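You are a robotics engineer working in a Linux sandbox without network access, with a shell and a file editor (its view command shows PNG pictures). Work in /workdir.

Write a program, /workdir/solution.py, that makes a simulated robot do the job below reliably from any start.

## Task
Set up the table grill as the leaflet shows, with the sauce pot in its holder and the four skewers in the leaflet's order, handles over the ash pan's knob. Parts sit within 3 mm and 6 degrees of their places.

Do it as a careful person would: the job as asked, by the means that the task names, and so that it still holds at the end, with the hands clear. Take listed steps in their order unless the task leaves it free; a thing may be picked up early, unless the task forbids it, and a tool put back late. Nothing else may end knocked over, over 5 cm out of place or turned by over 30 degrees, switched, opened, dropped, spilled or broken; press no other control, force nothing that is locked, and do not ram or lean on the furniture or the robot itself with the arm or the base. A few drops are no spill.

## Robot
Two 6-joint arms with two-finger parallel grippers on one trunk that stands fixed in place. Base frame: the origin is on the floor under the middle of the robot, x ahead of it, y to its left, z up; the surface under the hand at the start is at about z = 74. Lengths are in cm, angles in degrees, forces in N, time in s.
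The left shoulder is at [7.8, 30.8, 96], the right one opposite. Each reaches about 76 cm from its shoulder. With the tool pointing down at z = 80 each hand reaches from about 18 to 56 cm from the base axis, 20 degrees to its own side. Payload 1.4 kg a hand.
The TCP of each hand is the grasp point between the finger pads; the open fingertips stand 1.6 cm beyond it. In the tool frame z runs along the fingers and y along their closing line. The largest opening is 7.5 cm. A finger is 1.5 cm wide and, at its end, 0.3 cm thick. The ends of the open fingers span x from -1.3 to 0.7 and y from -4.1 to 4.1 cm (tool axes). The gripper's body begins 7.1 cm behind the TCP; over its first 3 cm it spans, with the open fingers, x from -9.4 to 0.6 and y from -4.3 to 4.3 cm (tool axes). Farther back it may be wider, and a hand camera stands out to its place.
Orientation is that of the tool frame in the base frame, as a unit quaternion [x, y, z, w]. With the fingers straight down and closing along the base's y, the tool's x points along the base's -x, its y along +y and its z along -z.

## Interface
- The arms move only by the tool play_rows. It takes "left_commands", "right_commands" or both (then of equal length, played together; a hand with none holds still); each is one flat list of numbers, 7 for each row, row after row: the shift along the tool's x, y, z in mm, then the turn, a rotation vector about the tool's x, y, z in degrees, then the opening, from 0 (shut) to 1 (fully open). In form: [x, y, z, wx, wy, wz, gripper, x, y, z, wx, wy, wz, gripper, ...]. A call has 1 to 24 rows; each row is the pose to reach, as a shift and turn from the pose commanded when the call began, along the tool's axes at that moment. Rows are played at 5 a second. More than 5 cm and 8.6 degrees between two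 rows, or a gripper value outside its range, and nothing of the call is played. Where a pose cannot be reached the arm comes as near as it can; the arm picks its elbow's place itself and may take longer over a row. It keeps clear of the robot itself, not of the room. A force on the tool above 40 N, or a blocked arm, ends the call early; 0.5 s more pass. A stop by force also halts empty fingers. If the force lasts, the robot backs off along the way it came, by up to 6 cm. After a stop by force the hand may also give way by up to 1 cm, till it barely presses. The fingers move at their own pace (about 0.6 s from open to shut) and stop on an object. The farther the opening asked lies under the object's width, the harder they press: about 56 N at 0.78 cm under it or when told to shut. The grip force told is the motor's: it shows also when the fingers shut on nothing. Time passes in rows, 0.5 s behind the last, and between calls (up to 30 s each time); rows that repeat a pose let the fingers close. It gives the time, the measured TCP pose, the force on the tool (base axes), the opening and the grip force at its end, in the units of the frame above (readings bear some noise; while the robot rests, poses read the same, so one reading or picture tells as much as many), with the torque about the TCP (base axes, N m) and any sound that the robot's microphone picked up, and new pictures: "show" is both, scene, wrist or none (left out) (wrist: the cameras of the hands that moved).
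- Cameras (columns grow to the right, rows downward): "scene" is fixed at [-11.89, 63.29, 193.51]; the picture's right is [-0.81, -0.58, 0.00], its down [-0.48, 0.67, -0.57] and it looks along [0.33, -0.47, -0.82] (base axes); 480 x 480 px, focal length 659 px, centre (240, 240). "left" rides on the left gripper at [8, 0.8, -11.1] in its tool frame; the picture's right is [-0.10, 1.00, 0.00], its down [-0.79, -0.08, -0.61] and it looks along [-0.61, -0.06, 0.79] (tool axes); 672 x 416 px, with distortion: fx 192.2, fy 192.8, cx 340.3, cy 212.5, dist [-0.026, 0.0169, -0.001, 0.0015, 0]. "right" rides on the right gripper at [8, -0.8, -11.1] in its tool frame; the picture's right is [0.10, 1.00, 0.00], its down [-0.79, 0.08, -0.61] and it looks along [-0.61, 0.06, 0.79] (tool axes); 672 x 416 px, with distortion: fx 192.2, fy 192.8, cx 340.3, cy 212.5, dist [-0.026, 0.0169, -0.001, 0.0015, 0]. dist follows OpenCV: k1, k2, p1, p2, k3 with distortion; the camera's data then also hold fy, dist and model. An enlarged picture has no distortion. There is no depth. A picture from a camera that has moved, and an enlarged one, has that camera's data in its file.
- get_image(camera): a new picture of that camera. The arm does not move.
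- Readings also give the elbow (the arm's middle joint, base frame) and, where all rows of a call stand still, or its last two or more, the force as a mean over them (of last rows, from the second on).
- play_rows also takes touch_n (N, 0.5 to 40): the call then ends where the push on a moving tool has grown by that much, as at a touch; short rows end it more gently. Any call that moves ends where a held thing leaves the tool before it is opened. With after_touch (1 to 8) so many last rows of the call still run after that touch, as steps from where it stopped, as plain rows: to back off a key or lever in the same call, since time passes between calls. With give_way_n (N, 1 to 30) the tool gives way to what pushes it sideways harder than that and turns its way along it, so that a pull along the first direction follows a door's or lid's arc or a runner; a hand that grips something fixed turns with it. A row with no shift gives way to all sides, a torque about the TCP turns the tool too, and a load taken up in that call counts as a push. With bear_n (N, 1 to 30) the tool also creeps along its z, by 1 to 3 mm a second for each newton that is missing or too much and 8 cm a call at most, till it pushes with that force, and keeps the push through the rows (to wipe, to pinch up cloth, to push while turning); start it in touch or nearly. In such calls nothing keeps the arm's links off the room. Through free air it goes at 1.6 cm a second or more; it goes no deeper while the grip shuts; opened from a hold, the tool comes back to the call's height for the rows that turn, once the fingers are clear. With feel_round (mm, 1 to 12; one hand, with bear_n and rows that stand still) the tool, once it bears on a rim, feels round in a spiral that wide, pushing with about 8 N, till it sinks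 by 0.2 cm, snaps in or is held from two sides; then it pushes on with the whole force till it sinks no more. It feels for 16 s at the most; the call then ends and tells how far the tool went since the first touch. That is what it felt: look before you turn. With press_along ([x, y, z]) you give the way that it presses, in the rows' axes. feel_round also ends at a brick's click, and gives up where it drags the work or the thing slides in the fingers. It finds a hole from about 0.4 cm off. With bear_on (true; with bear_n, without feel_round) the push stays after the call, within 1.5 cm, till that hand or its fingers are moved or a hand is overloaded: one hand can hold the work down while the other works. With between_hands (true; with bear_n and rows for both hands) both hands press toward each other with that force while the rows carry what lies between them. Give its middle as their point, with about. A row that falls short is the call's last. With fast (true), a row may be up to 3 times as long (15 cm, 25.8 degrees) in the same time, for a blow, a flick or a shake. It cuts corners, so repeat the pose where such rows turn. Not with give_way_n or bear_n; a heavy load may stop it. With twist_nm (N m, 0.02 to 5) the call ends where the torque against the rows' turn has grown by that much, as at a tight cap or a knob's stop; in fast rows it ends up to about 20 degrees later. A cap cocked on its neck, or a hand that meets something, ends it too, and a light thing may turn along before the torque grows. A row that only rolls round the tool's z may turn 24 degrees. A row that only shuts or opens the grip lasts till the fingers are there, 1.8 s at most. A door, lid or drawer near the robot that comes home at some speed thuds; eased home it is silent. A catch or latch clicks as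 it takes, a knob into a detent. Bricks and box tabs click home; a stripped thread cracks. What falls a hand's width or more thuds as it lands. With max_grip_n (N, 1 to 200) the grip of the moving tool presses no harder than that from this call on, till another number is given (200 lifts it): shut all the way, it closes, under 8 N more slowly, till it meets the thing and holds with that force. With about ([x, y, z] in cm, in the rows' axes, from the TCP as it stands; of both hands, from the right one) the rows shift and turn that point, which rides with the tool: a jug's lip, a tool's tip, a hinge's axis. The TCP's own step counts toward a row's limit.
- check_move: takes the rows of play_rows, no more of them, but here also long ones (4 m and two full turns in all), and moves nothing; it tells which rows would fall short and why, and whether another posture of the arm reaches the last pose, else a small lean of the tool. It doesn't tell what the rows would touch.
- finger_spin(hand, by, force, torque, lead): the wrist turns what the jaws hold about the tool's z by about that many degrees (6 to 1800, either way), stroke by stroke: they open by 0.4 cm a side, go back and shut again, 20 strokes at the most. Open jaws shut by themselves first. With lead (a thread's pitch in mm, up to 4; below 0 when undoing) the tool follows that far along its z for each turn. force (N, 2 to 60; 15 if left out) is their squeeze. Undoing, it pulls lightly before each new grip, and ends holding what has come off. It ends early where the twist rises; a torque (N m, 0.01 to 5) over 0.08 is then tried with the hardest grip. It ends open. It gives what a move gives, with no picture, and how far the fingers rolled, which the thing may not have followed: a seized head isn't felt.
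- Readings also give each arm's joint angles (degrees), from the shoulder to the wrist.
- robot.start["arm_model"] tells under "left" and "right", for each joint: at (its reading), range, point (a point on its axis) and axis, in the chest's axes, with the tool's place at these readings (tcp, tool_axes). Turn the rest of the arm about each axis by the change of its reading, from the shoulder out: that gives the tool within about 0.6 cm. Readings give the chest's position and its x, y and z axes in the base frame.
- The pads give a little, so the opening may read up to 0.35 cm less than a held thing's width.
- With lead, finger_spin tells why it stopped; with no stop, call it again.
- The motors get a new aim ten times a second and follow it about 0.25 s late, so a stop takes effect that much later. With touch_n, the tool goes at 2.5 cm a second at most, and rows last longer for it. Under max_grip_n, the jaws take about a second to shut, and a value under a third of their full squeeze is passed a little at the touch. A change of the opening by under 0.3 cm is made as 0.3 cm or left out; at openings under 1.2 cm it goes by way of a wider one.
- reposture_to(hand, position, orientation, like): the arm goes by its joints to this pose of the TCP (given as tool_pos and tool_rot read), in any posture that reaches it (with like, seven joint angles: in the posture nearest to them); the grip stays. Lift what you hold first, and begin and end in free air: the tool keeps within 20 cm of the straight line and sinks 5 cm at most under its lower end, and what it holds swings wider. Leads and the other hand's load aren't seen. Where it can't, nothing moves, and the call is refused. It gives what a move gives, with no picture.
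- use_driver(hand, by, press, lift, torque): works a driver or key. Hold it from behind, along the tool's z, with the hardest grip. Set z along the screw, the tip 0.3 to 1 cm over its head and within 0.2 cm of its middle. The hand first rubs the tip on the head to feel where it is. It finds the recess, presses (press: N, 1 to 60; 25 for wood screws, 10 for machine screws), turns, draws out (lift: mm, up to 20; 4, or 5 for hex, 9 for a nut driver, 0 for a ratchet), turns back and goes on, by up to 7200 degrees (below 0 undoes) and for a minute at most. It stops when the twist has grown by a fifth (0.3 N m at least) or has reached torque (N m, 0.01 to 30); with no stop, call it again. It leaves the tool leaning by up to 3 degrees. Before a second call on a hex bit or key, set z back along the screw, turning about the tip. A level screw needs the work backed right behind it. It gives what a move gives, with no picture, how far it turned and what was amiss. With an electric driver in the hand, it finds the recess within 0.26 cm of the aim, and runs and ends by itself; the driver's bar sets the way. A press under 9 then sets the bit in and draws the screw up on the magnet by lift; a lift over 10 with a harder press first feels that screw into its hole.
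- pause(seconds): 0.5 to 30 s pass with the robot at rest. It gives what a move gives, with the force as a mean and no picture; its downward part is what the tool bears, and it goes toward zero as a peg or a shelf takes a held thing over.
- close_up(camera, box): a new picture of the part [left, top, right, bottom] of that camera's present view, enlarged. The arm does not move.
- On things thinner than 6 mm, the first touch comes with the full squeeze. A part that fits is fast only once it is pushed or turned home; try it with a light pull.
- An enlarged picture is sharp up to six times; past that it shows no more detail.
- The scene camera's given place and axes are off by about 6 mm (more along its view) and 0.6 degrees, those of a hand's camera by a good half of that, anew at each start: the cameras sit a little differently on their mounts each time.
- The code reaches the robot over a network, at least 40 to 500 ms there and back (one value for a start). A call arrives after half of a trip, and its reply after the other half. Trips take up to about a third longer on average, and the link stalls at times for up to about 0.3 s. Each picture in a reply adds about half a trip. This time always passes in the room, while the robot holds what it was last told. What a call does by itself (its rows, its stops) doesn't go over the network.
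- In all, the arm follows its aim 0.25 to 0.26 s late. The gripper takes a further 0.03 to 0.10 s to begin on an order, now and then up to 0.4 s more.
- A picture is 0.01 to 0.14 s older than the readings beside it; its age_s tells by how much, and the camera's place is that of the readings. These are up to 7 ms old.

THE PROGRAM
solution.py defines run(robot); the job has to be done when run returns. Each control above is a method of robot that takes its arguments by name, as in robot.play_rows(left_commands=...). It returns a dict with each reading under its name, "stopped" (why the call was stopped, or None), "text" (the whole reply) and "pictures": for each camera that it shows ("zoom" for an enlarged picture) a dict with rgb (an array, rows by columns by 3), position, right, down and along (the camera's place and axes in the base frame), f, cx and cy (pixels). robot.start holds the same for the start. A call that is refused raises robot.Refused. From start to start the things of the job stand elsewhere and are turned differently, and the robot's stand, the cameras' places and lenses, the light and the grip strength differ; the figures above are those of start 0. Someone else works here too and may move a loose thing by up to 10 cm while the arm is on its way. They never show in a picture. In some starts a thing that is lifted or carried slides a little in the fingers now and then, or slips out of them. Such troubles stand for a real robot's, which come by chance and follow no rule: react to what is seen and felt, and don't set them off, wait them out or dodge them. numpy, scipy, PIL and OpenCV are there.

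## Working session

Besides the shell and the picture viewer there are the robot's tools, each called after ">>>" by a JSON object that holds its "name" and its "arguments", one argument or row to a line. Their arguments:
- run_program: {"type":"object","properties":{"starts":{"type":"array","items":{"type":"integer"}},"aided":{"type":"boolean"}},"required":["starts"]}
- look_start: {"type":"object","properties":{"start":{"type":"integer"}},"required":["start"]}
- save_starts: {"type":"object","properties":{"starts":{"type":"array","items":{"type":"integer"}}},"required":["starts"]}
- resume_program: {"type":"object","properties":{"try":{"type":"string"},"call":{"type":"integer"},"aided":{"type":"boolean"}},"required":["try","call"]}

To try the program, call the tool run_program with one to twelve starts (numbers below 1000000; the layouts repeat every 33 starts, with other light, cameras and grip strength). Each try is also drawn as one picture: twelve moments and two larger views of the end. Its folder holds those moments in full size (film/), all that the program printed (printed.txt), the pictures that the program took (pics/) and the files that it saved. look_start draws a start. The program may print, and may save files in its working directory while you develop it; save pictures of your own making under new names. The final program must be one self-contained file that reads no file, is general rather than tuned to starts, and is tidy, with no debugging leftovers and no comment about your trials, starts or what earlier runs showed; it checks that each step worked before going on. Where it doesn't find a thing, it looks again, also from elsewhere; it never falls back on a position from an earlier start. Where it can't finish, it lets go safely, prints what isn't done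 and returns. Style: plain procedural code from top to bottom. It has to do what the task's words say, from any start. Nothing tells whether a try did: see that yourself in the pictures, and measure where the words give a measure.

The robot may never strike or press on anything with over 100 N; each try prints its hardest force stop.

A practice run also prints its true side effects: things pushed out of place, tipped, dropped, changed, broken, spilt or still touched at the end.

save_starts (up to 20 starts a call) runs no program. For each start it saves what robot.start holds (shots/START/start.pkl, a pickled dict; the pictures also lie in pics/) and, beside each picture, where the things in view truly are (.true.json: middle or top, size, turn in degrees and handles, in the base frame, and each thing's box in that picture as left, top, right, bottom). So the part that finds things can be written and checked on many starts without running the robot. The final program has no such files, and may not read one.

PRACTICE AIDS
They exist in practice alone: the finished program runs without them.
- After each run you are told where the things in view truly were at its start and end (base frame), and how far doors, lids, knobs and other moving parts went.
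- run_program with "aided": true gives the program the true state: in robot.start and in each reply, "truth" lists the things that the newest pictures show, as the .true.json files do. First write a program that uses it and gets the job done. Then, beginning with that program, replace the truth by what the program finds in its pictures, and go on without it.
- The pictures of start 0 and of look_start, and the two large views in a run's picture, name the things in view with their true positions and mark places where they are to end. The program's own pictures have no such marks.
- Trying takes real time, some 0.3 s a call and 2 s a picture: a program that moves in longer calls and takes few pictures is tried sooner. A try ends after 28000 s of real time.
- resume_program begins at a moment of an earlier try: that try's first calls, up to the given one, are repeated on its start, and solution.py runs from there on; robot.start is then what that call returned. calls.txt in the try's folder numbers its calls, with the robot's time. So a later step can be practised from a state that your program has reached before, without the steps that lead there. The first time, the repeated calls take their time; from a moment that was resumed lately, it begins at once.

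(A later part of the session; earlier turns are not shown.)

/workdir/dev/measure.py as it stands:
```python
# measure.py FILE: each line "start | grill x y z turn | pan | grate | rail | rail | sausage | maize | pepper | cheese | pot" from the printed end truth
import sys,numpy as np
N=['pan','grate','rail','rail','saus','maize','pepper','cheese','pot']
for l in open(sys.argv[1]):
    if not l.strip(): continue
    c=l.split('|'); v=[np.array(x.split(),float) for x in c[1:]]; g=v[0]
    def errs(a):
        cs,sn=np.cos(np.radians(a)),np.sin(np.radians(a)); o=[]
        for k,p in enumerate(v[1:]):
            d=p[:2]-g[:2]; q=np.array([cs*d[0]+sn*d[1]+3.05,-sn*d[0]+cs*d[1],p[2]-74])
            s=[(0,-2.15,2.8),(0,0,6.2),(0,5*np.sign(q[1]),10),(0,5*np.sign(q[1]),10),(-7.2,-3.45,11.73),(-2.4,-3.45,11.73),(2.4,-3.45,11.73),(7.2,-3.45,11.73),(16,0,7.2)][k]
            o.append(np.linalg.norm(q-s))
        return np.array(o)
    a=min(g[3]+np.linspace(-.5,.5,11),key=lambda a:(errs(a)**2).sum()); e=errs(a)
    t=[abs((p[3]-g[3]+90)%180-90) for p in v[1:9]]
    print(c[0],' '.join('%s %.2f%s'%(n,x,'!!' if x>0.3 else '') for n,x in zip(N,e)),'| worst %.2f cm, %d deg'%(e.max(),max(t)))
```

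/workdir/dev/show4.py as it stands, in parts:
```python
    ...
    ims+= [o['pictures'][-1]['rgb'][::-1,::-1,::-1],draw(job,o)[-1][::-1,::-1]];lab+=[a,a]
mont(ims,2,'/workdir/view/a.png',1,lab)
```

>>> {"name": "run_program", "arguments": {
  "starts": [300,301,302,303,304,305,306,307,308,309,310,311]
}}

```text
start 300: the program ran to its end; ended at 1203 s after 556 calls; force stops 0; side effects: none; picture: runs/039_start300/film.png
truly, at the start (base frame, cm): table grill middle [45.7, -3.5, 78.6], turned 178.0 degrees; ash pan middle [34.6, 27.5, 75.4], turned 179.0 degrees; fire grate middle [55.8, 25.7, 75.6], turned 9.0 degrees; notched rail middle [40.7, 46.9, 77.4], turned 6.0 degrees; notched rail middle [41.1, 42.5, 77.4], turned 6.0 degrees; sausage skewer middle [40.4, -38.2, 77.3], turned -121.0 degrees; maize skewer middle [45.3, -30.0, 77.3], turned -121.0 degrees; pepper skewer middle [37.9, -42.4, 77.3], turned -121.0 degrees; cheese skewer middle [42.8, -34.1, 77.3], turned -121.0 degrees; sauce pot middle [38.6, 10.3, 76.2], turned 7.0 degrees; rail stand middle [40.9, 44.7, 75.0], turned -84.0 degrees; skewer rest middle [44.6, -37.9, 76.3], turned -121.0 degrees
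truly, at the end (base frame, cm): table grill middle [45.9, -9.7, 78.6], turned -59.0 degrees; ash pan middle [42.5, -8.3, 76.8], turned -59.0 degrees; fire grate middle [44.4, -7.2, 80.2], turned -59.0 degrees; notched rail middle [40.0, -9.6, 84.0], turned -59.0 degrees; notched rail middle [48.6, -4.5, 84.0], turned -59.0 degrees; sausage skewer middle [37.6, -2.7, 85.7], turned -59.0 degrees; maize skewer middle [40.2, -6.8, 85.7], turned -59.0 degrees; pepper skewer middle [42.5, -11.0, 85.7], turned -59.0 degrees; cheese skewer middle [45.0, -15.0, 85.7], turned -59.0 degrees; sauce pot middle [52.6, -20.8, 81.2], turned 107.0 degrees; rail stand middle [40.5, 44.6, 75.0], turned -85.0 degrees; skewer rest middle [44.6, -37.9, 76.3], turned -121.0 degrees
The grill is set up.

start 301: the program ran to its end; ended at 1543 s after 647 calls; force stops 0; side effects: none; picture: runs/039_start301/film.png
truly, at the start (base frame, cm): table grill middle [50.6, -23.6, 78.6], turned 82.0 degrees; ash pan middle [42.8, 4.4, 75.4], turned -80.0 degrees; fire grate middle [64.3, 3.1, 75.6], turned -9.0 degrees; notched rail middle [50.0, 23.5, 77.4], turned 0.0 degrees; notched rail middle [50.1, 19.1, 77.4], turned 0.0 degrees; sausage skewer middle [38.4, -57.4, 77.3], turned -88.0 degrees; maize skewer middle [38.0, -47.8, 77.3], turned -88.0 degrees; pepper skewer middle [38.5, -62.2, 77.3], turned -88.0 degrees; cheese skewer middle [38.2, -52.6, 77.3], turned -88.0 degrees; sauce pot middle [37.7, -15.6, 76.2], turned 89.0 degrees; rail stand middle [50.0, 21.3, 75.0], turned -90.0 degrees; skewer rest middle [41.7, -54.8, 76.3], turned -88.0 degrees
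truly, at the end (base frame, cm): table grill middle [48.6, -21.7, 78.6], turned -59.0 degrees; ash pan middle [45.3, -20.4, 76.8], turned -59.0 degrees; fire grate middle [47.1, -19.0, 80.2], turned -59.0 degrees; notched rail middle [42.8, -21.6, 84.0], turned -59.0 degrees; notched rail middle [51.4, -16.5, 84.0], turned -59.0 degrees; sausage skewer middle [40.4, -14.6, 85.7], turned -60.0 degrees; maize skewer middle [42.8, -18.7, 85.7], turned -60.0 degrees; pepper skewer middle [45.3, -22.8, 85.7], turned -60.0 degrees; cheese skewer middle [47.7, -27.1, 85.7], turned -59.0 degrees; sauce pot middle [55.3, -32.9, 81.2], turned -144.0 degrees; skewer rest middle [41.7, -54.8, 76.3], turned -88.0 degrees; rail stand middle [48.3, 21.6, 75.0], turned -89.0 degrees
Setback: the maize has slipped out of the fingers
The grill is set up.

start 302: the program ran to its end; ended at 1166 s after 544 calls; force stops 0; side effects: none; picture: runs/039_start302/film.png
truly, at the start (base frame, cm): table grill middle [43.3, -11.4, 78.6], turned -92.0 degrees; ash pan middle [39.9, 16.4, 75.4], turned -96.0 degrees; fire grate middle [62.8, 14.6, 75.6], turned -168.0 degrees; notched rail middle [41.7, 34.4, 77.4], turned -7.0 degrees; notched rail middle [41.2, 30.1, 77.4], turned -7.0 degrees; sausage skewer middle [40.5, -49.4, 77.3], turned -72.0 degrees; maize skewer middle [37.5, -40.3, 77.3], turned -72.0 degrees; pepper skewer middle [42.0, -53.9, 77.3], turned -72.0 degrees; cheese skewer middle [39.0, -44.8, 77.3], turned -72.0 degrees; sauce pot middle [30.0, -12.0, 76.2], turned -90.0 degrees; rail stand middle [41.5, 32.2, 75.0], turned -97.0 degrees; skewer rest middle [43.0, -46.0, 76.3], turned -72.0 degrees
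truly, at the end (base frame, cm): table grill middle [48.6, -11.8, 78.6], turned -73.0 degrees; ash pan middle [45.7, -9.5, 76.8], turned -73.0 degrees; fire grate middle [47.8, -9.0, 80.2], turned 107.0 degrees; notched rail middle [43.0, -10.4, 84.0], turned -73.0 degrees; notched rail middle [52.5, -7.4, 84.0], turned -73.0 degrees; sausage skewer middle [42.4, -3.0, 85.7], turned -72.0 degrees; maize skewer middle [43.7, -7.7, 85.7], turned -72.0 degrees; pepper skewer middle [45.1, -12.2, 85.7], turned -73.0 degrees; cheese skewer middle [46.5, -16.8, 85.7], turned -73.0 degrees; sauce pot middle [52.6, -24.1, 81.2], turned 153.0 degrees; rail stand middle [40.8, 32.2, 75.0], turned -97.0 degrees; skewer rest middle [43.0, -46.0, 76.3], turned -72.0 degrees; leaflet middle [66.3, -40.8, 87.3], turned -94.0 degrees
The grill is set up.

start 303: the program ran to its end; ended at 1261 s after 576 calls; force stops 0; side effects: none; picture: runs/039_start303/film.png
truly, at the start (base frame, cm): table grill middle [47.8, -9.2, 78.6], turned 2.0 degrees; ash pan middle [34.6, 7.9, 75.4], turned -90.0 degrees; fire grate middle [61.6, 14.5, 75.6], turned 54.0 degrees; notched rail middle [41.9, 39.7, 77.4], turned 2.0 degrees; notched rail middle [42.1, 35.3, 77.4], turned 2.0 degrees; sausage skewer middle [36.3, -49.1, 77.3], turned -80.0 degrees; maize skewer middle [34.6, -39.6, 77.3], turned -80.0 degrees; pepper skewer middle [37.1, -53.8, 77.3], turned -80.0 degrees; cheese skewer middle [35.4, -44.4, 77.3], turned -80.0 degrees; sauce pot middle [38.7, -28.8, 76.2], turned -17.0 degrees; rail stand middle [42.0, 37.5, 75.0], turned -88.0 degrees; skewer rest middle [39.3, -46.1, 76.3], turned -80.0 degrees
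truly, at the end (base frame, cm): table grill middle [43.6, -8.6, 78.6], turned -40.0 degrees; ash pan middle [40.0, -8.4, 76.8], turned -40.0 degrees; fire grate middle [41.2, -6.6, 80.2], turned -40.0 degrees; notched rail middle [38.0, -10.4, 84.0], turned -40.0 degrees; notched rail middle [44.3, -2.8, 84.0], turned -40.0 degrees; sausage skewer middle [33.4, -4.6, 85.7], turned -40.0 degrees; maize skewer middle [37.1, -7.6, 85.7], turned -40.0 degrees; pepper skewer middle [40.7, -10.8, 85.7], turned -40.0 degrees; cheese skewer middle [44.3, -13.9, 85.7], turned -40.0 degrees; sauce pot middle [53.5, -16.9, 81.2], turned 95.0 degrees; skewer rest middle [39.2, -46.1, 76.3], turned -80.0 degrees; rail stand middle [41.4, 37.5, 75.0], turned -88.0 degrees
The grill is set up.

start 304: the program ran to its end; ended at 930 s after 412 calls; force stops 0; side effects: none; picture: runs/039_start304/film.png
truly, at the start (base frame, cm): table grill middle [56.6, -8.4, 78.6], turned 83.0 degrees; ash pan middle [43.1, 18.3, 75.4], turned -90.0 degrees; fire grate middle [61.3, 21.3, 75.6], turned -106.0 degrees; notched rail middle [52.6, 43.4, 77.4], turned 0.0 degrees; notched rail middle [52.6, 39.0, 77.4], turned 0.0 degrees; sausage skewer middle [45.1, -43.3, 77.3], turned -86.0 degrees; maize skewer middle [44.5, -33.7, 77.3], turned -86.0 degrees; pepper skewer middle [45.4, -48.1, 77.3], turned -86.0 degrees; cheese skewer middle [44.8, -38.5, 77.3], turned -86.0 degrees; sauce pot middle [34.9, -7.8, 76.2], turned 171.0 degrees; rail stand middle [52.6, 41.2, 75.0], turned -90.0 degrees; skewer rest middle [48.4, -40.7, 76.3], turned -86.0 degrees
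truly, at the end (base frame, cm): table grill middle [45.3, -10.2, 78.6], turned -80.0 degrees; ash pan middle [42.6, -7.4, 76.8], turned -80.0 degrees; fire grate middle [55.5, 23.0, 75.6], turned -107.0 degrees; notched rail middle [52.6, 43.4, 77.4], turned 0.0 degrees; notched rail middle [52.6, 39.0, 77.4], turned 0.0 degrees; sausage skewer middle [45.1, -43.3, 77.3], turned -86.0 degrees; maize skewer middle [44.5, -33.7, 77.3], turned -86.0 degrees; pepper skewer middle [45.4, -48.1, 77.3], turned -86.0 degrees; cheese skewer middle [44.8, -38.5, 77.3], turned -86.0 degrees; sauce pot middle [37.8, -25.9, 76.2], turned -110.0 degrees; skewer rest middle [48.4, -40.7, 76.3], turned -86.0 degrees; rail stand middle [52.6, 41.2, 75.0], turned -90.0 degrees
Setback: the fingers did not get the grate
Setback: the fingers did not get the grate
Setback: the fingers did not get the grate
Setback: the fingers did not get the grate
Setback: the fingers did not get the grate
Setback: the fingers did not get the grate
Setback: the fingers did not get the grate
Setback: the fingers did not get the grate
Setback: the fingers did not get the grate
Setback: the fingers did not get the grate
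Setback: the fingers did not get the grate
Setback: the fingers did not get the grate
Not in place: grate, first rail, second rail, pot, sausage, maize, pepper, cheese

start 305: the program ran to its end; ended at 1277 s after 579 calls; force stops 0; side effects: none; picture: runs/039_start305/film.png
truly, at the start (base frame, cm): table grill middle [42.5, -9.1, 78.6], turned 175.0 degrees; ash pan middle [33.9, 11.8, 75.4], turned -177.0 degrees; fire grate middle [57.6, 15.4, 75.6], turned -157.0 degrees; notched rail middle [50.5, 36.4, 77.4], turned 10.0 degrees; notched rail middle [51.3, 32.1, 77.4], turned 10.0 degrees; sausage skewer middle [45.3, -47.1, 77.3], turned -102.0 degrees; maize skewer middle [47.3, -37.7, 77.3], turned -102.0 degrees; pepper skewer middle [44.3, -51.8, 77.3], turned -102.0 degrees; cheese skewer middle [46.3, -42.4, 77.3], turned -102.0 degrees; sauce pot middle [38.6, -28.0, 76.2], turned 153.0 degrees; rail stand middle [50.9, 34.3, 75.0], turned -80.0 degrees; skewer rest middle [49.2, -45.5, 76.3], turned -102.0 degrees; leaflet middle [70.7, -34.0, 87.3], turned -91.0 degrees
truly, at the end (base frame, cm): table grill middle [46.7, -12.0, 78.6], turned -65.0 degrees; ash pan middle [43.5, -10.2, 76.8], turned -65.0 degrees; fire grate middle [45.5, -9.2, 80.2], turned 115.0 degrees; notched rail middle [49.8, -7.1, 84.0], turned -65.0 degrees; notched rail middle [41.0, -11.3, 84.0], turned -65.0 degrees; sausage skewer middle [39.1, -4.2, 85.8], turned -65.0 degrees; maize skewer middle [41.3, -8.5, 85.8], turned -65.0 degrees; pepper skewer middle [43.4, -12.8, 85.8], turned -65.0 degrees; cheese skewer middle [45.3, -17.1, 85.8], turned -65.0 degrees; sauce pot middle [52.2, -23.8, 81.2], turned 108.0 degrees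; rail stand middle [49.9, 34.1, 75.0], turned -80.0 degrees; skewer rest middle [49.2, -45.5, 76.3], turned -102.0 degrees
The grill is set up.

start 306: the program ran to its end; ended at 1577 s after 703 calls; force stops 0; side effects: none; picture: runs/039_start306/film.png
truly, at the start (base frame, cm): table grill middle [51.0, -17.9, 78.6], turned -19.0 degrees; ash pan middle [39.5, 9.4, 75.4], turned 98.0 degrees; fire grate middle [63.4, 5.4, 75.6], turned 5.0 degrees; notched rail middle [57.1, 30.3, 77.4], turned -6.0 degrees; notched rail middle [56.6, 25.9, 77.4], turned -6.0 degrees; sausage skewer middle [52.0, -46.0, 77.3], turned -118.0 degrees; maize skewer middle [56.5, -37.5, 77.3], turned -118.0 degrees; pepper skewer middle [49.8, -50.2, 77.3], turned -118.0 degrees; cheese skewer middle [54.3, -41.7, 77.3], turned -118.0 degrees; sauce pot middle [38.7, -33.5, 76.2], turned 99.0 degrees; rail stand middle [56.9, 28.1, 75.0], turned -96.0 degrees; skewer rest middle [56.2, -45.4, 76.3], turned -118.0 degrees
truly, at the end (base frame, cm): table grill middle [45.8, -12.1, 78.6], turned -61.0 degrees; ash pan middle [42.4, -10.4, 76.8], turned -61.0 degrees; fire grate middle [44.4, -9.5, 80.2], turned -61.0 degrees; notched rail middle [48.7, -7.0, 84.0], turned -61.0 degrees; notched rail middle [40.0, -11.9, 84.0], turned -61.0 degrees; sausage skewer middle [37.8, -4.9, 85.7], turned -61.0 degrees; maize skewer middle [40.2, -9.1, 85.7], turned -60.0 degrees; pepper skewer middle [42.4, -13.3, 85.7], turned -60.0 degrees; cheese skewer middle [44.9, -17.4, 85.7], turned -61.0 degrees; sauce pot middle [52.3, -23.3, 81.2], turned -163.0 degrees; skewer rest middle [56.2, -45.4, 76.3], turned -118.0 degrees; rail stand middle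 [55.5, 28.1, 75.0], turned -96.0 degrees
Setback: the grate does not go into its place
Setback: the pot is not seen where it was
The grill is set up.

start 307: the program ran to its end; ended at 2136 s after 861 calls; force stops 0; side effects: none; picture: runs/039_start307/film.png
truly, at the start (base frame, cm): table grill middle [52.8, -23.9, 78.6], turned -83.0 degrees; ash pan middle [43.0, 8.3, 75.4], turned -102.0 degrees; fire grate middle [67.5, 2.8, 75.6], turned -178.0 degrees; notched rail middle [55.7, 28.3, 77.4], turned 2.0 degrees; notched rail middle [55.9, 23.9, 77.4], turned 2.0 degrees; sausage skewer middle [38.4, -58.8, 77.3], turned -89.0 degrees; maize skewer middle [38.3, -49.2, 77.3], turned -89.0 degrees; pepper skewer middle [38.4, -63.6, 77.3], turned -89.0 degrees; cheese skewer middle [38.3, -54.0, 77.3], turned -89.0 degrees; sauce pot middle [38.8, -19.9, 76.2], turned -158.0 degrees; rail stand middle [55.8, 26.1, 75.0], turned -88.0 degrees; skewer rest middle [41.8, -56.4, 76.3], turned -89.0 degrees
truly, at the end (base frame, cm): table grill middle [51.5, -18.1, 78.6], turned -66.0 degrees; ash pan middle [48.3, -16.2, 76.8], turned -66.0 degrees; fire grate middle [50.2, -15.2, 80.2], turned 114.0 degrees; notched rail middle [45.7, -17.3, 84.0], turned -66.0 degrees; notched rail middle [54.8, -13.2, 84.0], turned -66.0 degrees; sausage skewer middle [44.2, -10.2, 85.7], turned -66.0 degrees; maize skewer middle [46.2, -14.4, 85.7], turned -66.0 degrees; pepper skewer middle [48.1, -18.8, 85.7], turned -66.0 degrees; cheese skewer middle [50.0, -23.2, 85.7], turned -66.0 degrees; sauce pot middle [56.9, -29.8, 81.2], turned 177.0 degrees; skewer rest middle [41.8, -56.4, 76.3], turned -89.0 degrees; rail stand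 middle [54.2, 26.2, 75.0], turned -88.0 degrees
Setback: the pot is not seen where it was
Setback: the left arm does not reach far enough
The grill is set up.

start 308: the program ran to its end; ended at 2185 s after 855 calls; force stops 0; side effects: tg pan on the floor; picture: runs/039_start308/film.png
truly, at the start (base frame, cm): table grill middle [56.9, -20.0, 78.6], turned -1.0 degrees; ash pan middle [50.8, 7.5, 75.4], turned 89.0 degrees; fire grate middle [74.5, 6.6, 75.6], turned 40.0 degrees; notched rail middle [54.3, 29.3, 77.4], turned 0.0 degrees; notched rail middle [54.3, 24.9, 77.4], turned 0.0 degrees; sausage skewer middle [47.9, -58.6, 77.3], turned -124.0 degrees; maize skewer middle [53.3, -50.7, 77.3], turned -124.0 degrees; pepper skewer middle [45.2, -62.6, 77.3], turned -124.0 degrees; cheese skewer middle [50.6, -54.7, 77.3], turned -124.0 degrees; sauce pot middle [46.2, -7.2, 76.2], turned 2.0 degrees; rail stand middle [54.3, 27.1, 75.0], turned -90.0 degrees; skewer rest middle [52.1, -58.6, 76.3], turned -124.0 degrees
truly, at the end (base frame, cm): table grill middle [47.1, 1.7, 78.6], turned -80.0 degrees; ash pan middle [7.7, -77.2, 1.4], turned -66.0 degrees; fire grate middle [74.5, 6.6, 75.6], turned 40.0 degrees; notched rail middle [54.3, 29.3, 77.4], turned 0.0 degrees; notched rail middle [54.3, 24.9, 77.4], turned 0.0 degrees; sausage skewer middle [47.3, -58.3, 77.3], turned 56.0 degrees; maize skewer middle [53.3, -50.7, 77.3], turned -124.0 degrees; pepper skewer middle [44.9, -62.4, 77.3], turned -123.0 degrees; cheese skewer middle [50.0, -54.3, 77.3], turned -124.0 degrees; sauce pot middle [48.3, -35.0, 76.2], turned -140.0 degrees; skewer rest middle [52.1, -58.6, 76.3], turned -124.0 degrees
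Setback: the ash pan has slipped out of the fingers
Setback: there is no room to work at the grill
Setback: the ash pan is not to be found
Setback: the ash pan is not to be found
Setback: the ash pan is not to be found
Setback: the ash pan is not to be found
Setback: the ash pan is not to be found
Setback: the ash pan is not to be found
Setback: the ash pan is not to be found
Setback: the ash pan is not to be found
Setback: the ash pan is not to be found
Setback: the ash pan is not to be found
Not in place: ash pan, grate, first rail, second rail, pot, sausage, maize, pepper, cheese

start 309: the program ran to its end; ended at 1635 s after 725 calls; force stops 0; side effects: none; picture: runs/039_start309/film.png
truly, at the start (base frame, cm): table grill middle [43.7, -5.0, 78.6], turned 168.0 degrees; ash pan middle [37.9, 27.3, 75.4], turned -8.0 degrees; fire grate middle [60.9, 15.9, 75.6], turned -6.0 degrees; notched rail middle [44.4, 45.2, 77.4], turned 6.0 degrees; notched rail middle [44.8, 40.8, 77.4], turned 6.0 degrees; sausage skewer middle [45.7, -33.8, 77.3], turned -94.0 degrees; maize skewer middle [40.8, -44.7, 75.4], turned 83.0 degrees; pepper skewer middle [45.4, -38.6, 77.3], turned -94.0 degrees; cheese skewer middle [46.1, -29.1, 77.3], turned -94.0 degrees; sauce pot middle [43.2, 9.5, 76.2], turned 85.0 degrees; rail stand middle [44.6, 43.0, 75.0], turned -84.0 degrees; skewer rest middle [49.3, -31.7, 76.3], turned -94.0 degrees
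truly, at the end (base frame, cm): table grill middle [47.9, -3.1, 78.6], turned -71.0 degrees; ash pan middle [44.8, -0.7, 76.8], turned -71.0 degrees; fire grate middle [46.8, -0.2, 80.2], turned -71.0 degrees; notched rail middle [42.2, -1.8, 84.0], turned -71.0 degrees; notched rail middle [51.6, 1.5, 84.0], turned -71.0 degrees; sausage skewer middle [41.3, 5.5, 85.7], turned -71.0 degrees; maize skewer middle [42.8, 1.0, 85.7], turned 109.0 degrees; pepper skewer middle [44.4, -3.5, 85.7], turned -71.0 degrees; cheese skewer middle [46.0, -8.1, 85.7], turned -71.0 degrees; sauce pot middle [52.1, -15.2, 81.2], turned 4.0 degrees; rail stand middle [44.1, 42.9, 75.0], turned -84.0 degrees; skewer rest middle [49.3, -31.7, 76.3], turned -94.0 degrees
The grill is set up.

start 310: the program ran to its end; ended at 1759 s after 710 calls; force stops 0; side effects: none; picture: runs/039_start310/film.png
truly, at the start (base frame, cm): table grill middle [48.4, -7.5, 78.6], turned 16.0 degrees; ash pan middle [40.6, 14.8, 75.4], turned -98.0 degrees; fire grate middle [60.0, 16.8, 75.6], turned -94.0 degrees; notched rail middle [56.7, 37.6, 77.4], turned -10.0 degrees; notched rail middle [55.9, 33.2, 77.4], turned -10.0 degrees; sausage skewer middle [47.8, -48.5, 77.3], turned -81.0 degrees; maize skewer middle [56.9, -30.2, 75.4], turned -113.0 degrees; pepper skewer middle [48.5, -53.3, 77.3], turned -81.0 degrees; cheese skewer middle [47.1, -43.8, 77.3], turned -81.0 degrees; sauce pot middle [38.7, -28.3, 76.2], turned 178.0 degrees; rail stand middle [56.3, 35.4, 75.0], turned -100.0 degrees; skewer rest middle [50.8, -45.7, 76.3], turned -81.0 degrees
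truly, at the end (base frame, cm): table grill middle [47.4, -4.1, 78.6], turned -66.0 degrees; ash pan middle [44.1, -2.0, 76.8], turned -66.0 degrees; fire grate middle [46.3, -1.3, 80.2], turned -66.0 degrees; notched rail middle [50.7, 0.7, 84.0], turned -66.0 degrees; notched rail middle [41.7, -3.4, 84.0], turned -66.0 degrees; sausage skewer middle [40.0, 3.8, 85.7], turned -65.0 degrees; maize skewer middle [42.1, -0.6, 85.7], turned -66.0 degrees; pepper skewer middle [44.1, -4.9, 85.7], turned 114.0 degrees; cheese skewer middle [45.9, -9.3, 85.7], turned -65.0 degrees; sauce pot middle [52.9, -15.7, 81.2], turned -106.0 degrees; skewer rest middle [50.8, -45.6, 76.3], turned -81.0 degrees; rail stand middle [54.2, 33.9, 75.0], turned -106.0 degrees
Setback: the second rail has slipped out of the fingers
Setback: the pepper has slipped out of the fingers
The grill is set up.

start 311: the program ran to its end; ended at 1448 s after 667 calls; force stops 0; side effects: none; picture: runs/039_start311/film.png
truly, at the start (base frame, cm): table grill middle [57.9, -12.0, 78.6], turned 89.0 degrees; ash pan middle [51.3, 19.7, 75.4], turned -74.0 degrees; fire grate middle [76.7, 15.3, 75.6], turned 87.0 degrees; notched rail middle [53.5, 38.0, 77.4], turned -4.0 degrees; notched rail middle [53.2, 33.6, 77.4], turned -4.0 degrees; sausage skewer middle [43.2, -45.6, 77.3], turned -80.0 degrees; maize skewer middle [41.6, -36.1, 77.3], turned -80.0 degrees; pepper skewer middle [44.1, -50.3, 77.3], turned -80.0 degrees; cheese skewer middle [42.4, -40.9, 77.3], turned -80.0 degrees; sauce pot middle [45.4, -17.7, 76.2], turned -29.0 degrees; skewer rest middle [46.2, -42.6, 76.3], turned -80.0 degrees; rail stand middle [53.4, 35.8, 75.0], turned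 -94.0 degrees
truly, at the end (base frame, cm): table grill middle [45.3, -11.0, 78.6], turned -92.0 degrees; ash pan middle [43.3, -7.7, 76.8], turned -92.0 degrees; fire grate middle [45.5, -7.9, 80.2], turned 88.0 degrees; notched rail middle [50.4, -8.2, 84.0], turned -92.0 degrees; notched rail middle [40.5, -7.9, 84.0], turned -92.0 degrees; sausage skewer middle [42.2, -0.8, 85.7], turned -92.0 degrees; maize skewer middle [42.0, -5.6, 85.7], turned -92.0 degrees; pepper skewer middle [41.8, -10.2, 85.7], turned -91.0 degrees; cheese skewer middle [41.8, -15.1, 85.7], turned -92.0 degrees; sauce pot middle [45.1, -23.9, 81.2], turned 28.0 degrees; skewer rest middle [46.2, -42.6, 76.3], turned -80.0 degrees; rail stand middle [52.1, 35.7, 75.0], turned -94.0 degrees
The grill is set up.
```

```bash
cd /workdir && cat > /tmp/m39.txt <<'E'
300|45.9 -9.7 78.6 -59|42.5 -8.3 76.8 -59|44.4 -7.2 80.2 -59|40.0 -9.6 84 -59|48.6 -4.5 84 -59|37.6 -2.7 85.7 -59|40.2 -6.8 85.7 -59|42.5 -11.0 85.7 -59|45.0 -15.0 85.7 -59|52.6 -20.8 81.2 0
301|48.6 -21.7 78.6 -59|45.3 -20.4 76.8 -59|47.1 -19.0 80.2 -59|42.8 -21.6 84 -59|51.4 -16.5 84 -59|40.4 -14.6 85.7 -60|42.8 -18.7 85.7 -60|45.3 -22.8 85.7 -60|47.7 -27.1 85.7 -59|55.3 -32.9 81.2 0
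302|48.6 -11.8 78.6 -73|45.7 -9.5 76.8 -73|47.8 -9.0 80.2 107|43.0 -10.4 84 -73|52.5 -7.4 84 -73|42.4 -3.0 85.7 -72|43.7 -7.7 85.7 -72|45.1 -12.2 85.7 -73|46.5 -16.8 85.7 -73|52.6 -24.1 81.2 0
303|43.6 -8.6 78.6 -40|40.0 -8.4 76.8 -40|41.2 -6.6 80.2 -40|38.0 -10.4 84 -40|44.3 -2.8 84 -40|33.4 -4.6 85.7 -40|37.1 -7.6 85.7 -40|40.7 -10.8 85.7 -40|44.3 -13.9 85.7 -40|53.5 -16.9 81.2 0
305|46.7 -12.0 78.6 -65|43.5 -10.2 76.8 -65|45.5 -9.2 80.2 115|49.8 -7.1 84 -65|41.0 -11.3 84 -65|39.1 -4.2 85.8 -65|41.3 -8.5 85.8 -65|43.4 -12.8 85.8 -65|45.3 -17.1 85.8 -65|52.2 -23.8 81.2 0
306|45.8 -12.1 78.6 -61|42.4 -10.4 76.8 -61|44.4 -9.5 80.2 -61|48.7 -7.0 84 -61|40.0 -11.9 84 -61|37.8 -4.9 85.7 -61|40.2 -9.1 85.7 -60|42.4 -13.3 85.7 -60|44.9 -17.4 85.7 -61|52.3 -23.3 81.2 0
307|51.5 -18.1 78.6 -66|48.3 -16.2 76.8 -66|50.2 -15.2 80.2 114|45.7 -17.3 84 -66|54.8 -13.2 84 -66|44.2 -10.2 85.7 -66|46.2 -14.4 85.7 -66|48.1 -18.8 85.7 -66|50.0 -23.2 85.7 -66|56.9 -29.8 81.2 0
309|47.9 -3.1 78.6 -71|44.8 -0.7 76.8 -71|46.8 -0.2 80.2 -71|42.2 -1.8 84 -71|51.6 1.5 84 -71|41.3 5.5 85.7 -71|42.8 1.0 85.7 109|44.4 -3.5 85.7 -71|46.0 -8.1 85.7 -71|52.1 -15.2 81.2 0
310|47.4 -4.1 78.6 -66|44.1 -2.0 76.8 -66|46.3 -1.3 80.2 -66|50.7 0.7 84 -66|41.7 -3.4 84 -66|40.0 3.8 85.7 -65|42.1 -0.6 85.7 -66|44.1 -4.9 85.7 114|45.9 -9.3 85.7 -65|52.9 -15.7 81.2 0
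311|45.3 -11.0 78.6 -92|43.3 -7.7 76.8 -92|45.5 -7.9 80.2 88|50.4 -8.2 84 -92|40.5 -7.9 84 -92|42.2 -0.8 85.7 -92|42.0 -5.6 85.7 -92|41.8 -10.2 85.7 -91|41.8 -15.1 85.7 -92|45.1 -23.9 81.2 0
E
python3 dev/measure.py /tmp/m39.txt; ls runs/039_start304 runs/039_start304/pics | head -30; ls runs/039_start304/pics | wc -l; head -5 runs/039_start304/calls.txt | cut -c1-300
```

```text
300 pan 0.10 grate 0.13 rail 0.08 rail 0.01 saus 0.06 maize 0.08 pepper 0.14 cheese 0.10 pot 0.02 | worst 0.14 cm, 0 deg
301 pan 0.25 grate 0.09 rail 0.06 rail 0.06 saus 0.05 maize 0.09 pepper 0.10 cheese 0.09 pot 0.12 | worst 0.25 cm, 1 deg
302 pan 0.07 grate 0.15 rail 0.08 rail 0.03 saus 0.15 maize 0.08 pepper 0.03 cheese 0.05 pot 0.16 | worst 0.16 cm, 1 deg
303 pan 0.17 grate 0.08 rail 0.07 rail 0.20 saus 0.15 maize 0.16 pepper 0.18 cheese 0.25 pot 0.06 | worst 0.25 cm, 0 deg
305 pan 0.06 grate 0.10 rail 0.14 rail 0.14 saus 0.15 maize 0.08 pepper 0.14 cheese 0.14 pot 0.07 | worst 0.15 cm, 0 deg
306 pan 0.11 grate 0.12 rail 0.05 rail 0.05 saus 0.06 maize 0.10 pepper 0.11 cheese 0.07 pot 0.14 | worst 0.14 cm, 1 deg
307 pan 0.01 grate 0.13 rail 0.06 rail 0.08 saus 0.07 maize 0.16 pepper 0.12 cheese 0.11 pot 0.17 | worst 0.17 cm, 0 deg
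309 pan 0.23 grate 0.11 rail 0.05 rail 0.09 saus 0.04 maize 0.10 pepper 0.12 cheese 0.06 pot 0.15 | worst 0.23 cm, 0 deg
310 pan 0.23 grate 0.17 rail 0.05 rail 0.11 saus 0.03 maize 0.11 pepper 0.12 cheese 0.09 pot 0.23 | worst 0.23 cm, 1 deg
311 pan 0.21 grate 0.13 rail 0.12 rail 0.14 saus 0.16 maize 0.14 pepper 0.10 cheese 0.08 pot 0.15 | worst 0.21 cm, 1 deg
runs/039_start304:
calls.txt
film
film.png
pics
printed.txt
solution.py

runs/039_start304/pics:
000_left.json
000_left.png
000_right.json
000_right.png
000_scene.json
000_scene.png
007_zoom.json
007_zoom.png
008_zoom.json
008_zoom.png
009_zoom.json
009_zoom.png
013_zoom.json
013_zoom.png
014_zoom.json
014_zoom.png
015_zoom.json
015_zoom.png
024_zoom.json
024_zoom.png
025_zoom.json
366
1 5.5 s play_rows
2 8.9 s play_rows
3 13.9 s play_rows
4 17.5 s play_rows
5 17.6 s close_up
```

View /workdir/runs/039_start304/film.png

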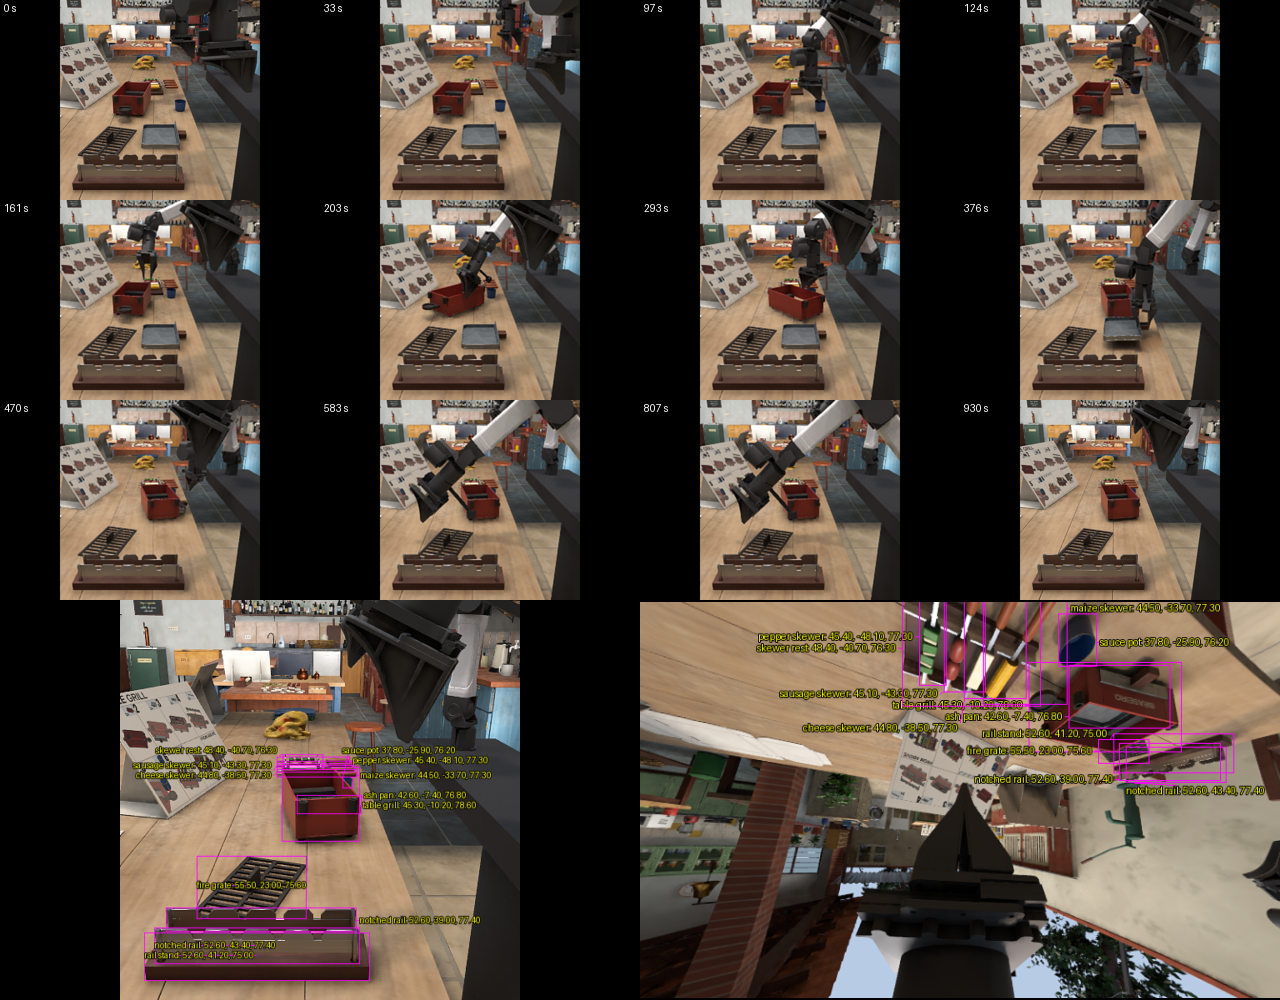

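View /workdir/runs/039_start308/film.png

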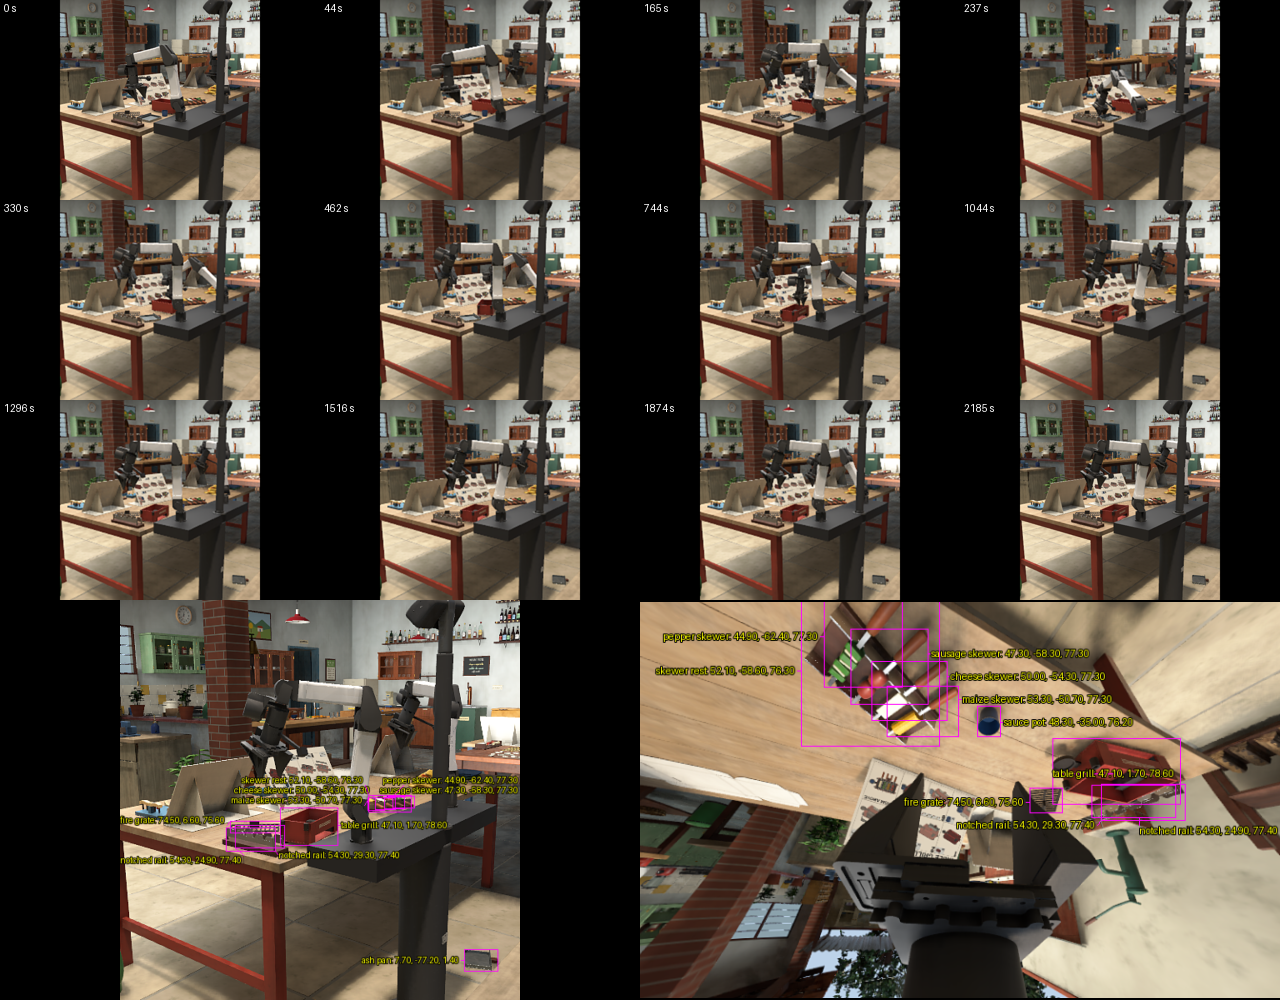

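```bash
cd /workdir && awk '$2>430 && $2<760' runs/039_start308/calls.txt | awk '{printf "%s:%s:%s ", $1,$2,substr($4,1,2)}'; echo; ls runs/039_start308/film; cat dev/trace.py | head -120
```

```text
170:432.5:pl 171:432.7:ge 172:432.9:cl 173:433.3:cl 174:435.1:pl 175:439.2:pl 176:443.5:pl 177:447.5:pl 178:447.7:ge 179:448.0:cl 180:448.4:cl 181:453.3:pl 182:453.5:ge 183:453.8:cl 184:454.1:cl 185:456.0:pl 186:461.6:pl 187:462.5:pl 188:464.2:pl 189:464.4:ge 190:464.7:cl 191:465.2:cl 192:472.8:pl 193:478.3:pl 194:484.0:pl 195:485.9:pl 196:489.6:pl 197:489.8:ge 198:490.1:cl 199:495.4:pl 200:499.3:pl 201:499.5:ge 202:499.8:cl 203:505.1:pl 204:505.3:ge 205:505.6:cl 206:507.4:pl 207:511.4:pl 208:517.0:pl 209:518.2:pl 210:524.0:pl 211:527.8:pl 212:533.5:pl 213:536.8:pl 214:540.6:pl 215:540.8:ge 216:541.1:cl 217:541.5:cl 218:548.2:pl 219:551.9:pl 220:552.1:ge 221:552.4:cl 222:552.7:cl 223:561.1:pl 224:564.8:pl 225:570.3:pl 226:573.5:pl 227:577.2:pl 228:577.4:ge 229:577.8:cl 230:578.0:cl 231:592.1:pl 232:595.2:pl 233:600.8:pl 234:602.7:pl 235:606.4:pl 236:606.6:ge 237:607.0:cl 238:607.2:cl 239:633.7:pl 240:635.6:pl 241:641.3:pl 242:643.0:pl 243:646.7:pl 244:646.9:ge 245:647.3:cl 246:647.6:ge 247:647.9:cl 248:658.4:pl 249:661.9:pl 250:662.1:ge 251:662.4:cl 252:662.7:cl 253:667.9:pl 254:668.1:ge 255:668.4:cl 256:668.8:cl 257:670.6:pl 258:674.7:pl 259:679.5:pl 260:684.4:pl 261:684.6:ge 262:684.9:cl 263:685.2:cl 264:690.6:pl 265:695.3:pl 266:699.6:pl 267:699.8:ge 268:700.1:cl 269:700.4:cl 270:705.1:pl 271:710.1:pl 272:715.2:pl 273:715.4:ge 274:715.7:cl 275:716.1:cl 276:721.9:pl 277:726.0:pl 278:729.7:pl 279:729.9:ge 280:730.2:cl 281:730.5:cl 282:736.0:pl 283:736.2:ge 284:736.5:cl 285:736.8:cl 286:738.8:pl 287:744.3:pl 288:745.3:pl 289:747.0:pl 290:747.2:ge 291:747.5:cl 292:747.8:cl 293:753.8:pl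 294:757.7:pl 
00_0s.png
01_44s.png
02_165s.png
03_237s.png
04_330s.png
05_462s.png
06_744s.png
07_1044s.png
08_1296s.png
09_1516s.png
10_1874s.png
11_2185s.png
# development only
import pickle as _pk, time as _tm, sys as _sys, copy as _cp
_sys.path.insert(0,'/workdir/dev')
np.set_printoptions(precision=2,suppress=True,linewidth=220)
_T0=_tm.time(); _N=[0]; _TRUTH={}; _CALLS=[0]; _JOB=[None]
def TRACE(*a):
    t=_JOB[0].reply['t'] if _JOB[0] else 0
    open('trace.txt','a').write('[%d %.0f %.0f] '%(_CALLS[0],t,_tm.time()-_T0)+' '.join(('%.2f'%x if isinstance(x,(float,np.floating)) else str(x)) for x in a)+'\n')
class _Spy:
    def __init__(s,r): s.r=r; s.start=r.start; s.Refused=r.Refused
    def __getattr__(s,k):
        def f(**kw):
            _CALLS[0]+=1; r=getattr(s.r,k)(**kw)
            if r.get('truth') is not None and k=='get_image': _TRUTH['now']=r['truth'] if _TRUTH.get('fresh',1) else _TRUTH['now']+[t for t in r['truth'] if t not in _TRUTH['now']]; _TRUTH['fresh']=0
            if k=='play_rows': _TRUTH['fresh']=1
            if r.get('sound'): TRACE('SOUND',r['sound'])
            elif k=='play_rows':
                extra=[l for l in r['text'].split('\n') if l and not l.startswith(('stops so far','t:','left_','right_','chest','left joints allow','right joints allow'))]
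                if extra: TRACE('TEXT',extra)
            return r
        return f
def TRACE_START(job): job.robot=_Spy(job.robot); _JOB[0]=job
def _slim(v): return {**v,'pictures':[{k:x for k,x in p.items() if k in('rgb','f','centre','mount','size')} for p in v['pictures']]}
def _state(job): return {k:_cp.deepcopy(v) for k,v in vars(job).items() if k not in('robot','reply','lens')}|{'reply':{k:v for k,v in job.reply.items() if k not in('pictures',)},'lens':{h:{k:p[k] for k in('f','centre','size')} for h,p in job.lens.items()}}
def TRACE_SAVE(tag,job,views):
    _pk.dump((_state(job),[[_slim(v) for v in vs] for vs in views],_TRUTH.get('now')),open(f'{tag}.pkl','wb'))
def TRACE_STATE(job,tag): _pk.dump(_state(job),open(f'state_{_CALLS[0]}.pkl','wb')); TRACE('STATE',tag)
def TRACE_LOOK(job,views,shares,focus):
    view=views[0]
    from mot1 import true_poses
    _N[0]+=1; o=''
    tr=_TRUTH.get('now')
    if tr:
        W=true_poses(tr); ref=[n for n in focus if n in W and n not in RAILS and job.on[n] not in SIDE]; ref.sort(key=lambda n:n!='grill')
        for n in focus:
            for t in tr:
                if ref and n!=ref[0]:
                    for m,T in true_poses([t]).items():
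                        if (m==n or (m in RAILS and n in RAILS)):
                            X=inv(W[ref[0]])@T; Y=inv(where(job,ref[0]))@where(job,n)
                            mid=np.r_[SHAPES[n]['middle'],1]; c=(inv(W[ref[0]])@np.r_[t['centre'],1])[:3]; d=(Y@mid)[:3]-c
                            if np.linalg.norm(d)<2.5: o+=f' | {n} true {c} err {d} yaw {(yaw_of(Y)-yaw_of(X)+90)%180-90:.1f} tilt {t["tilt"]} est {np.degrees(np.arccos(min(1,Y[2,2]))):.1f}'
    TRACE('look',_N[0],''.join(v['hand'][0] for v in views),'corr %.2f %.1f'%gap(view['guess'],view['tool']),' '.join('%s%s %.2f/%d'%('*'*(n in focus),n[:5],*shares[n]) for n in shares if n in focus or (shares[n][0]<0.5 and shares[n][1]>200)),o)
    st=_state(job); vs=[_slim(v) for v in views]
    for p in [p for v in vs for p in v['pictures']]: p['rgb']=cv2.imencode('.jpg',p['rgb'],[1,95])[1]
    v=vs[0]; v['more']=vs[1:]
    _pk.dump((st,v,tr),open(f'look{_N[0]}.pkl','wb'))
def TRACE_RESUME(job):
    import os
    if job.reply['t']>1 and os.path.exists('/workdir/dev/resume.pkl'):
        st=_pk.load(open('/workdir/dev/resume.pkl','rb'))
        for k,v in st.items():
            if k not in('reply',): setattr(job,k,v)
```

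```bash
cd /workdir && cat > dev/sheet.py <<'E'
# sheet.py RUN START [calls...]: contact sheet of the program's own pictures
import sys,glob,cv2,numpy as np
d=f'/workdir/runs/{int(sys.argv[1]):03d}_start{sys.argv[2]}/pics/'
ims=[]
for c in sys.argv[3:]:
    for f in sorted(glob.glob(d+'%03d_*.png'%int(c))):
        im=cv2.resize(cv2.imread(f),(560,347)); cv2.putText(im,f.split('/')[-1][:-4],(5,20),0,0.7,(0,255,255),2); ims.append(im)
while len(ims)%3: ims.append(ims[0]*0)
cv2.imwrite('/workdir/view/a.png',np.vstack([np.hstack(ims[i:i+3]) for i in range(0,len(ims),3)]))
E
python3 dev/sheet.py 39 308 197 204 215 217 220 228 230 236 244
```

```text
(no output)
```

View /workdir/view/a.png

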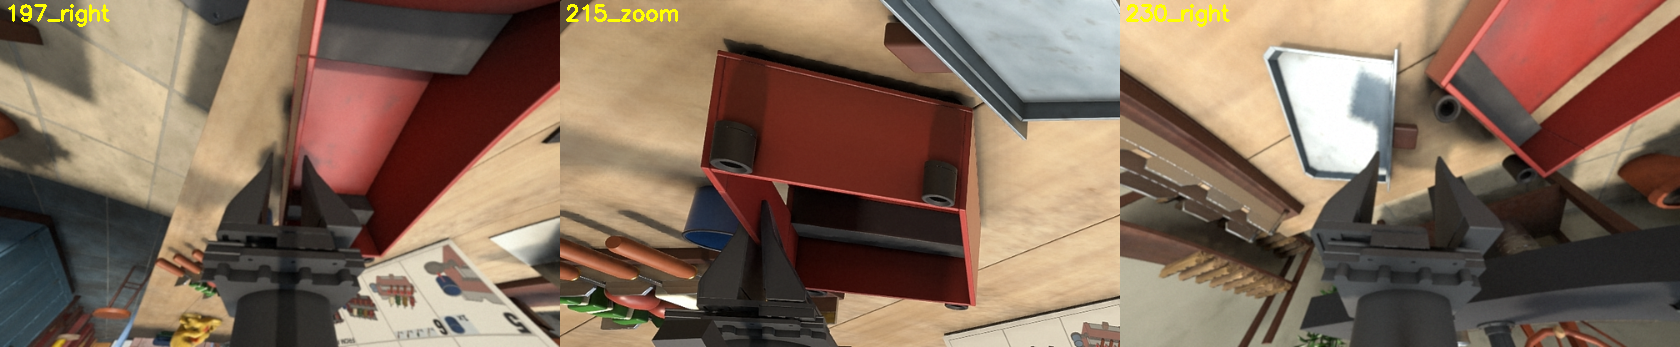

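```bash
cd /workdir && ls runs/039_start308/pics | grep png | awk -F_ '$1>195 && $1<330' | tr '\n' ' '; python3 dev/sheet.py 39 308 $(ls runs/039_start308/pics | grep -E "(left|right).png" | awk -F_ '$1>225 && $1<320 {print $1+0}' | head -15)
```

```text
197_right.png 198_zoom.png 199_zoom.png 201_right.png 202_zoom.png 203_zoom.png 209_right.png 210_zoom.png 211_zoom.png 213_right.png 214_zoom.png 215_zoom.png 221_right.png 222_zoom.png 223_zoom.png 230_right.png 231_zoom.png 234_right.png 235_zoom.png 237_right.png 238_zoom.png 249_left.png 250_zoom.png 251_zoom.png 255_left.png 256_zoom.png 257_zoom.png 264_right.png 265_zoom.png 266_zoom.png 272_left.png 273_zoom.png 274_zoom.png 281_right.png 282_zoom.png 283_left.png 284_zoom.png 287_right.png 288_zoom.png 289_zoom.png 292_right.png 293_zoom.png 294_zoom.png 299_right.png 300_zoom.png 301_zoom.png 305_right.png 306_zoom.png 307_zoom.png 312_right.png 313_zoom.png 314_zoom.png 318_right.png 319_zoom.png 320_zoom.png 322_right.png 323_zoom.png 324_zoom.png 
```

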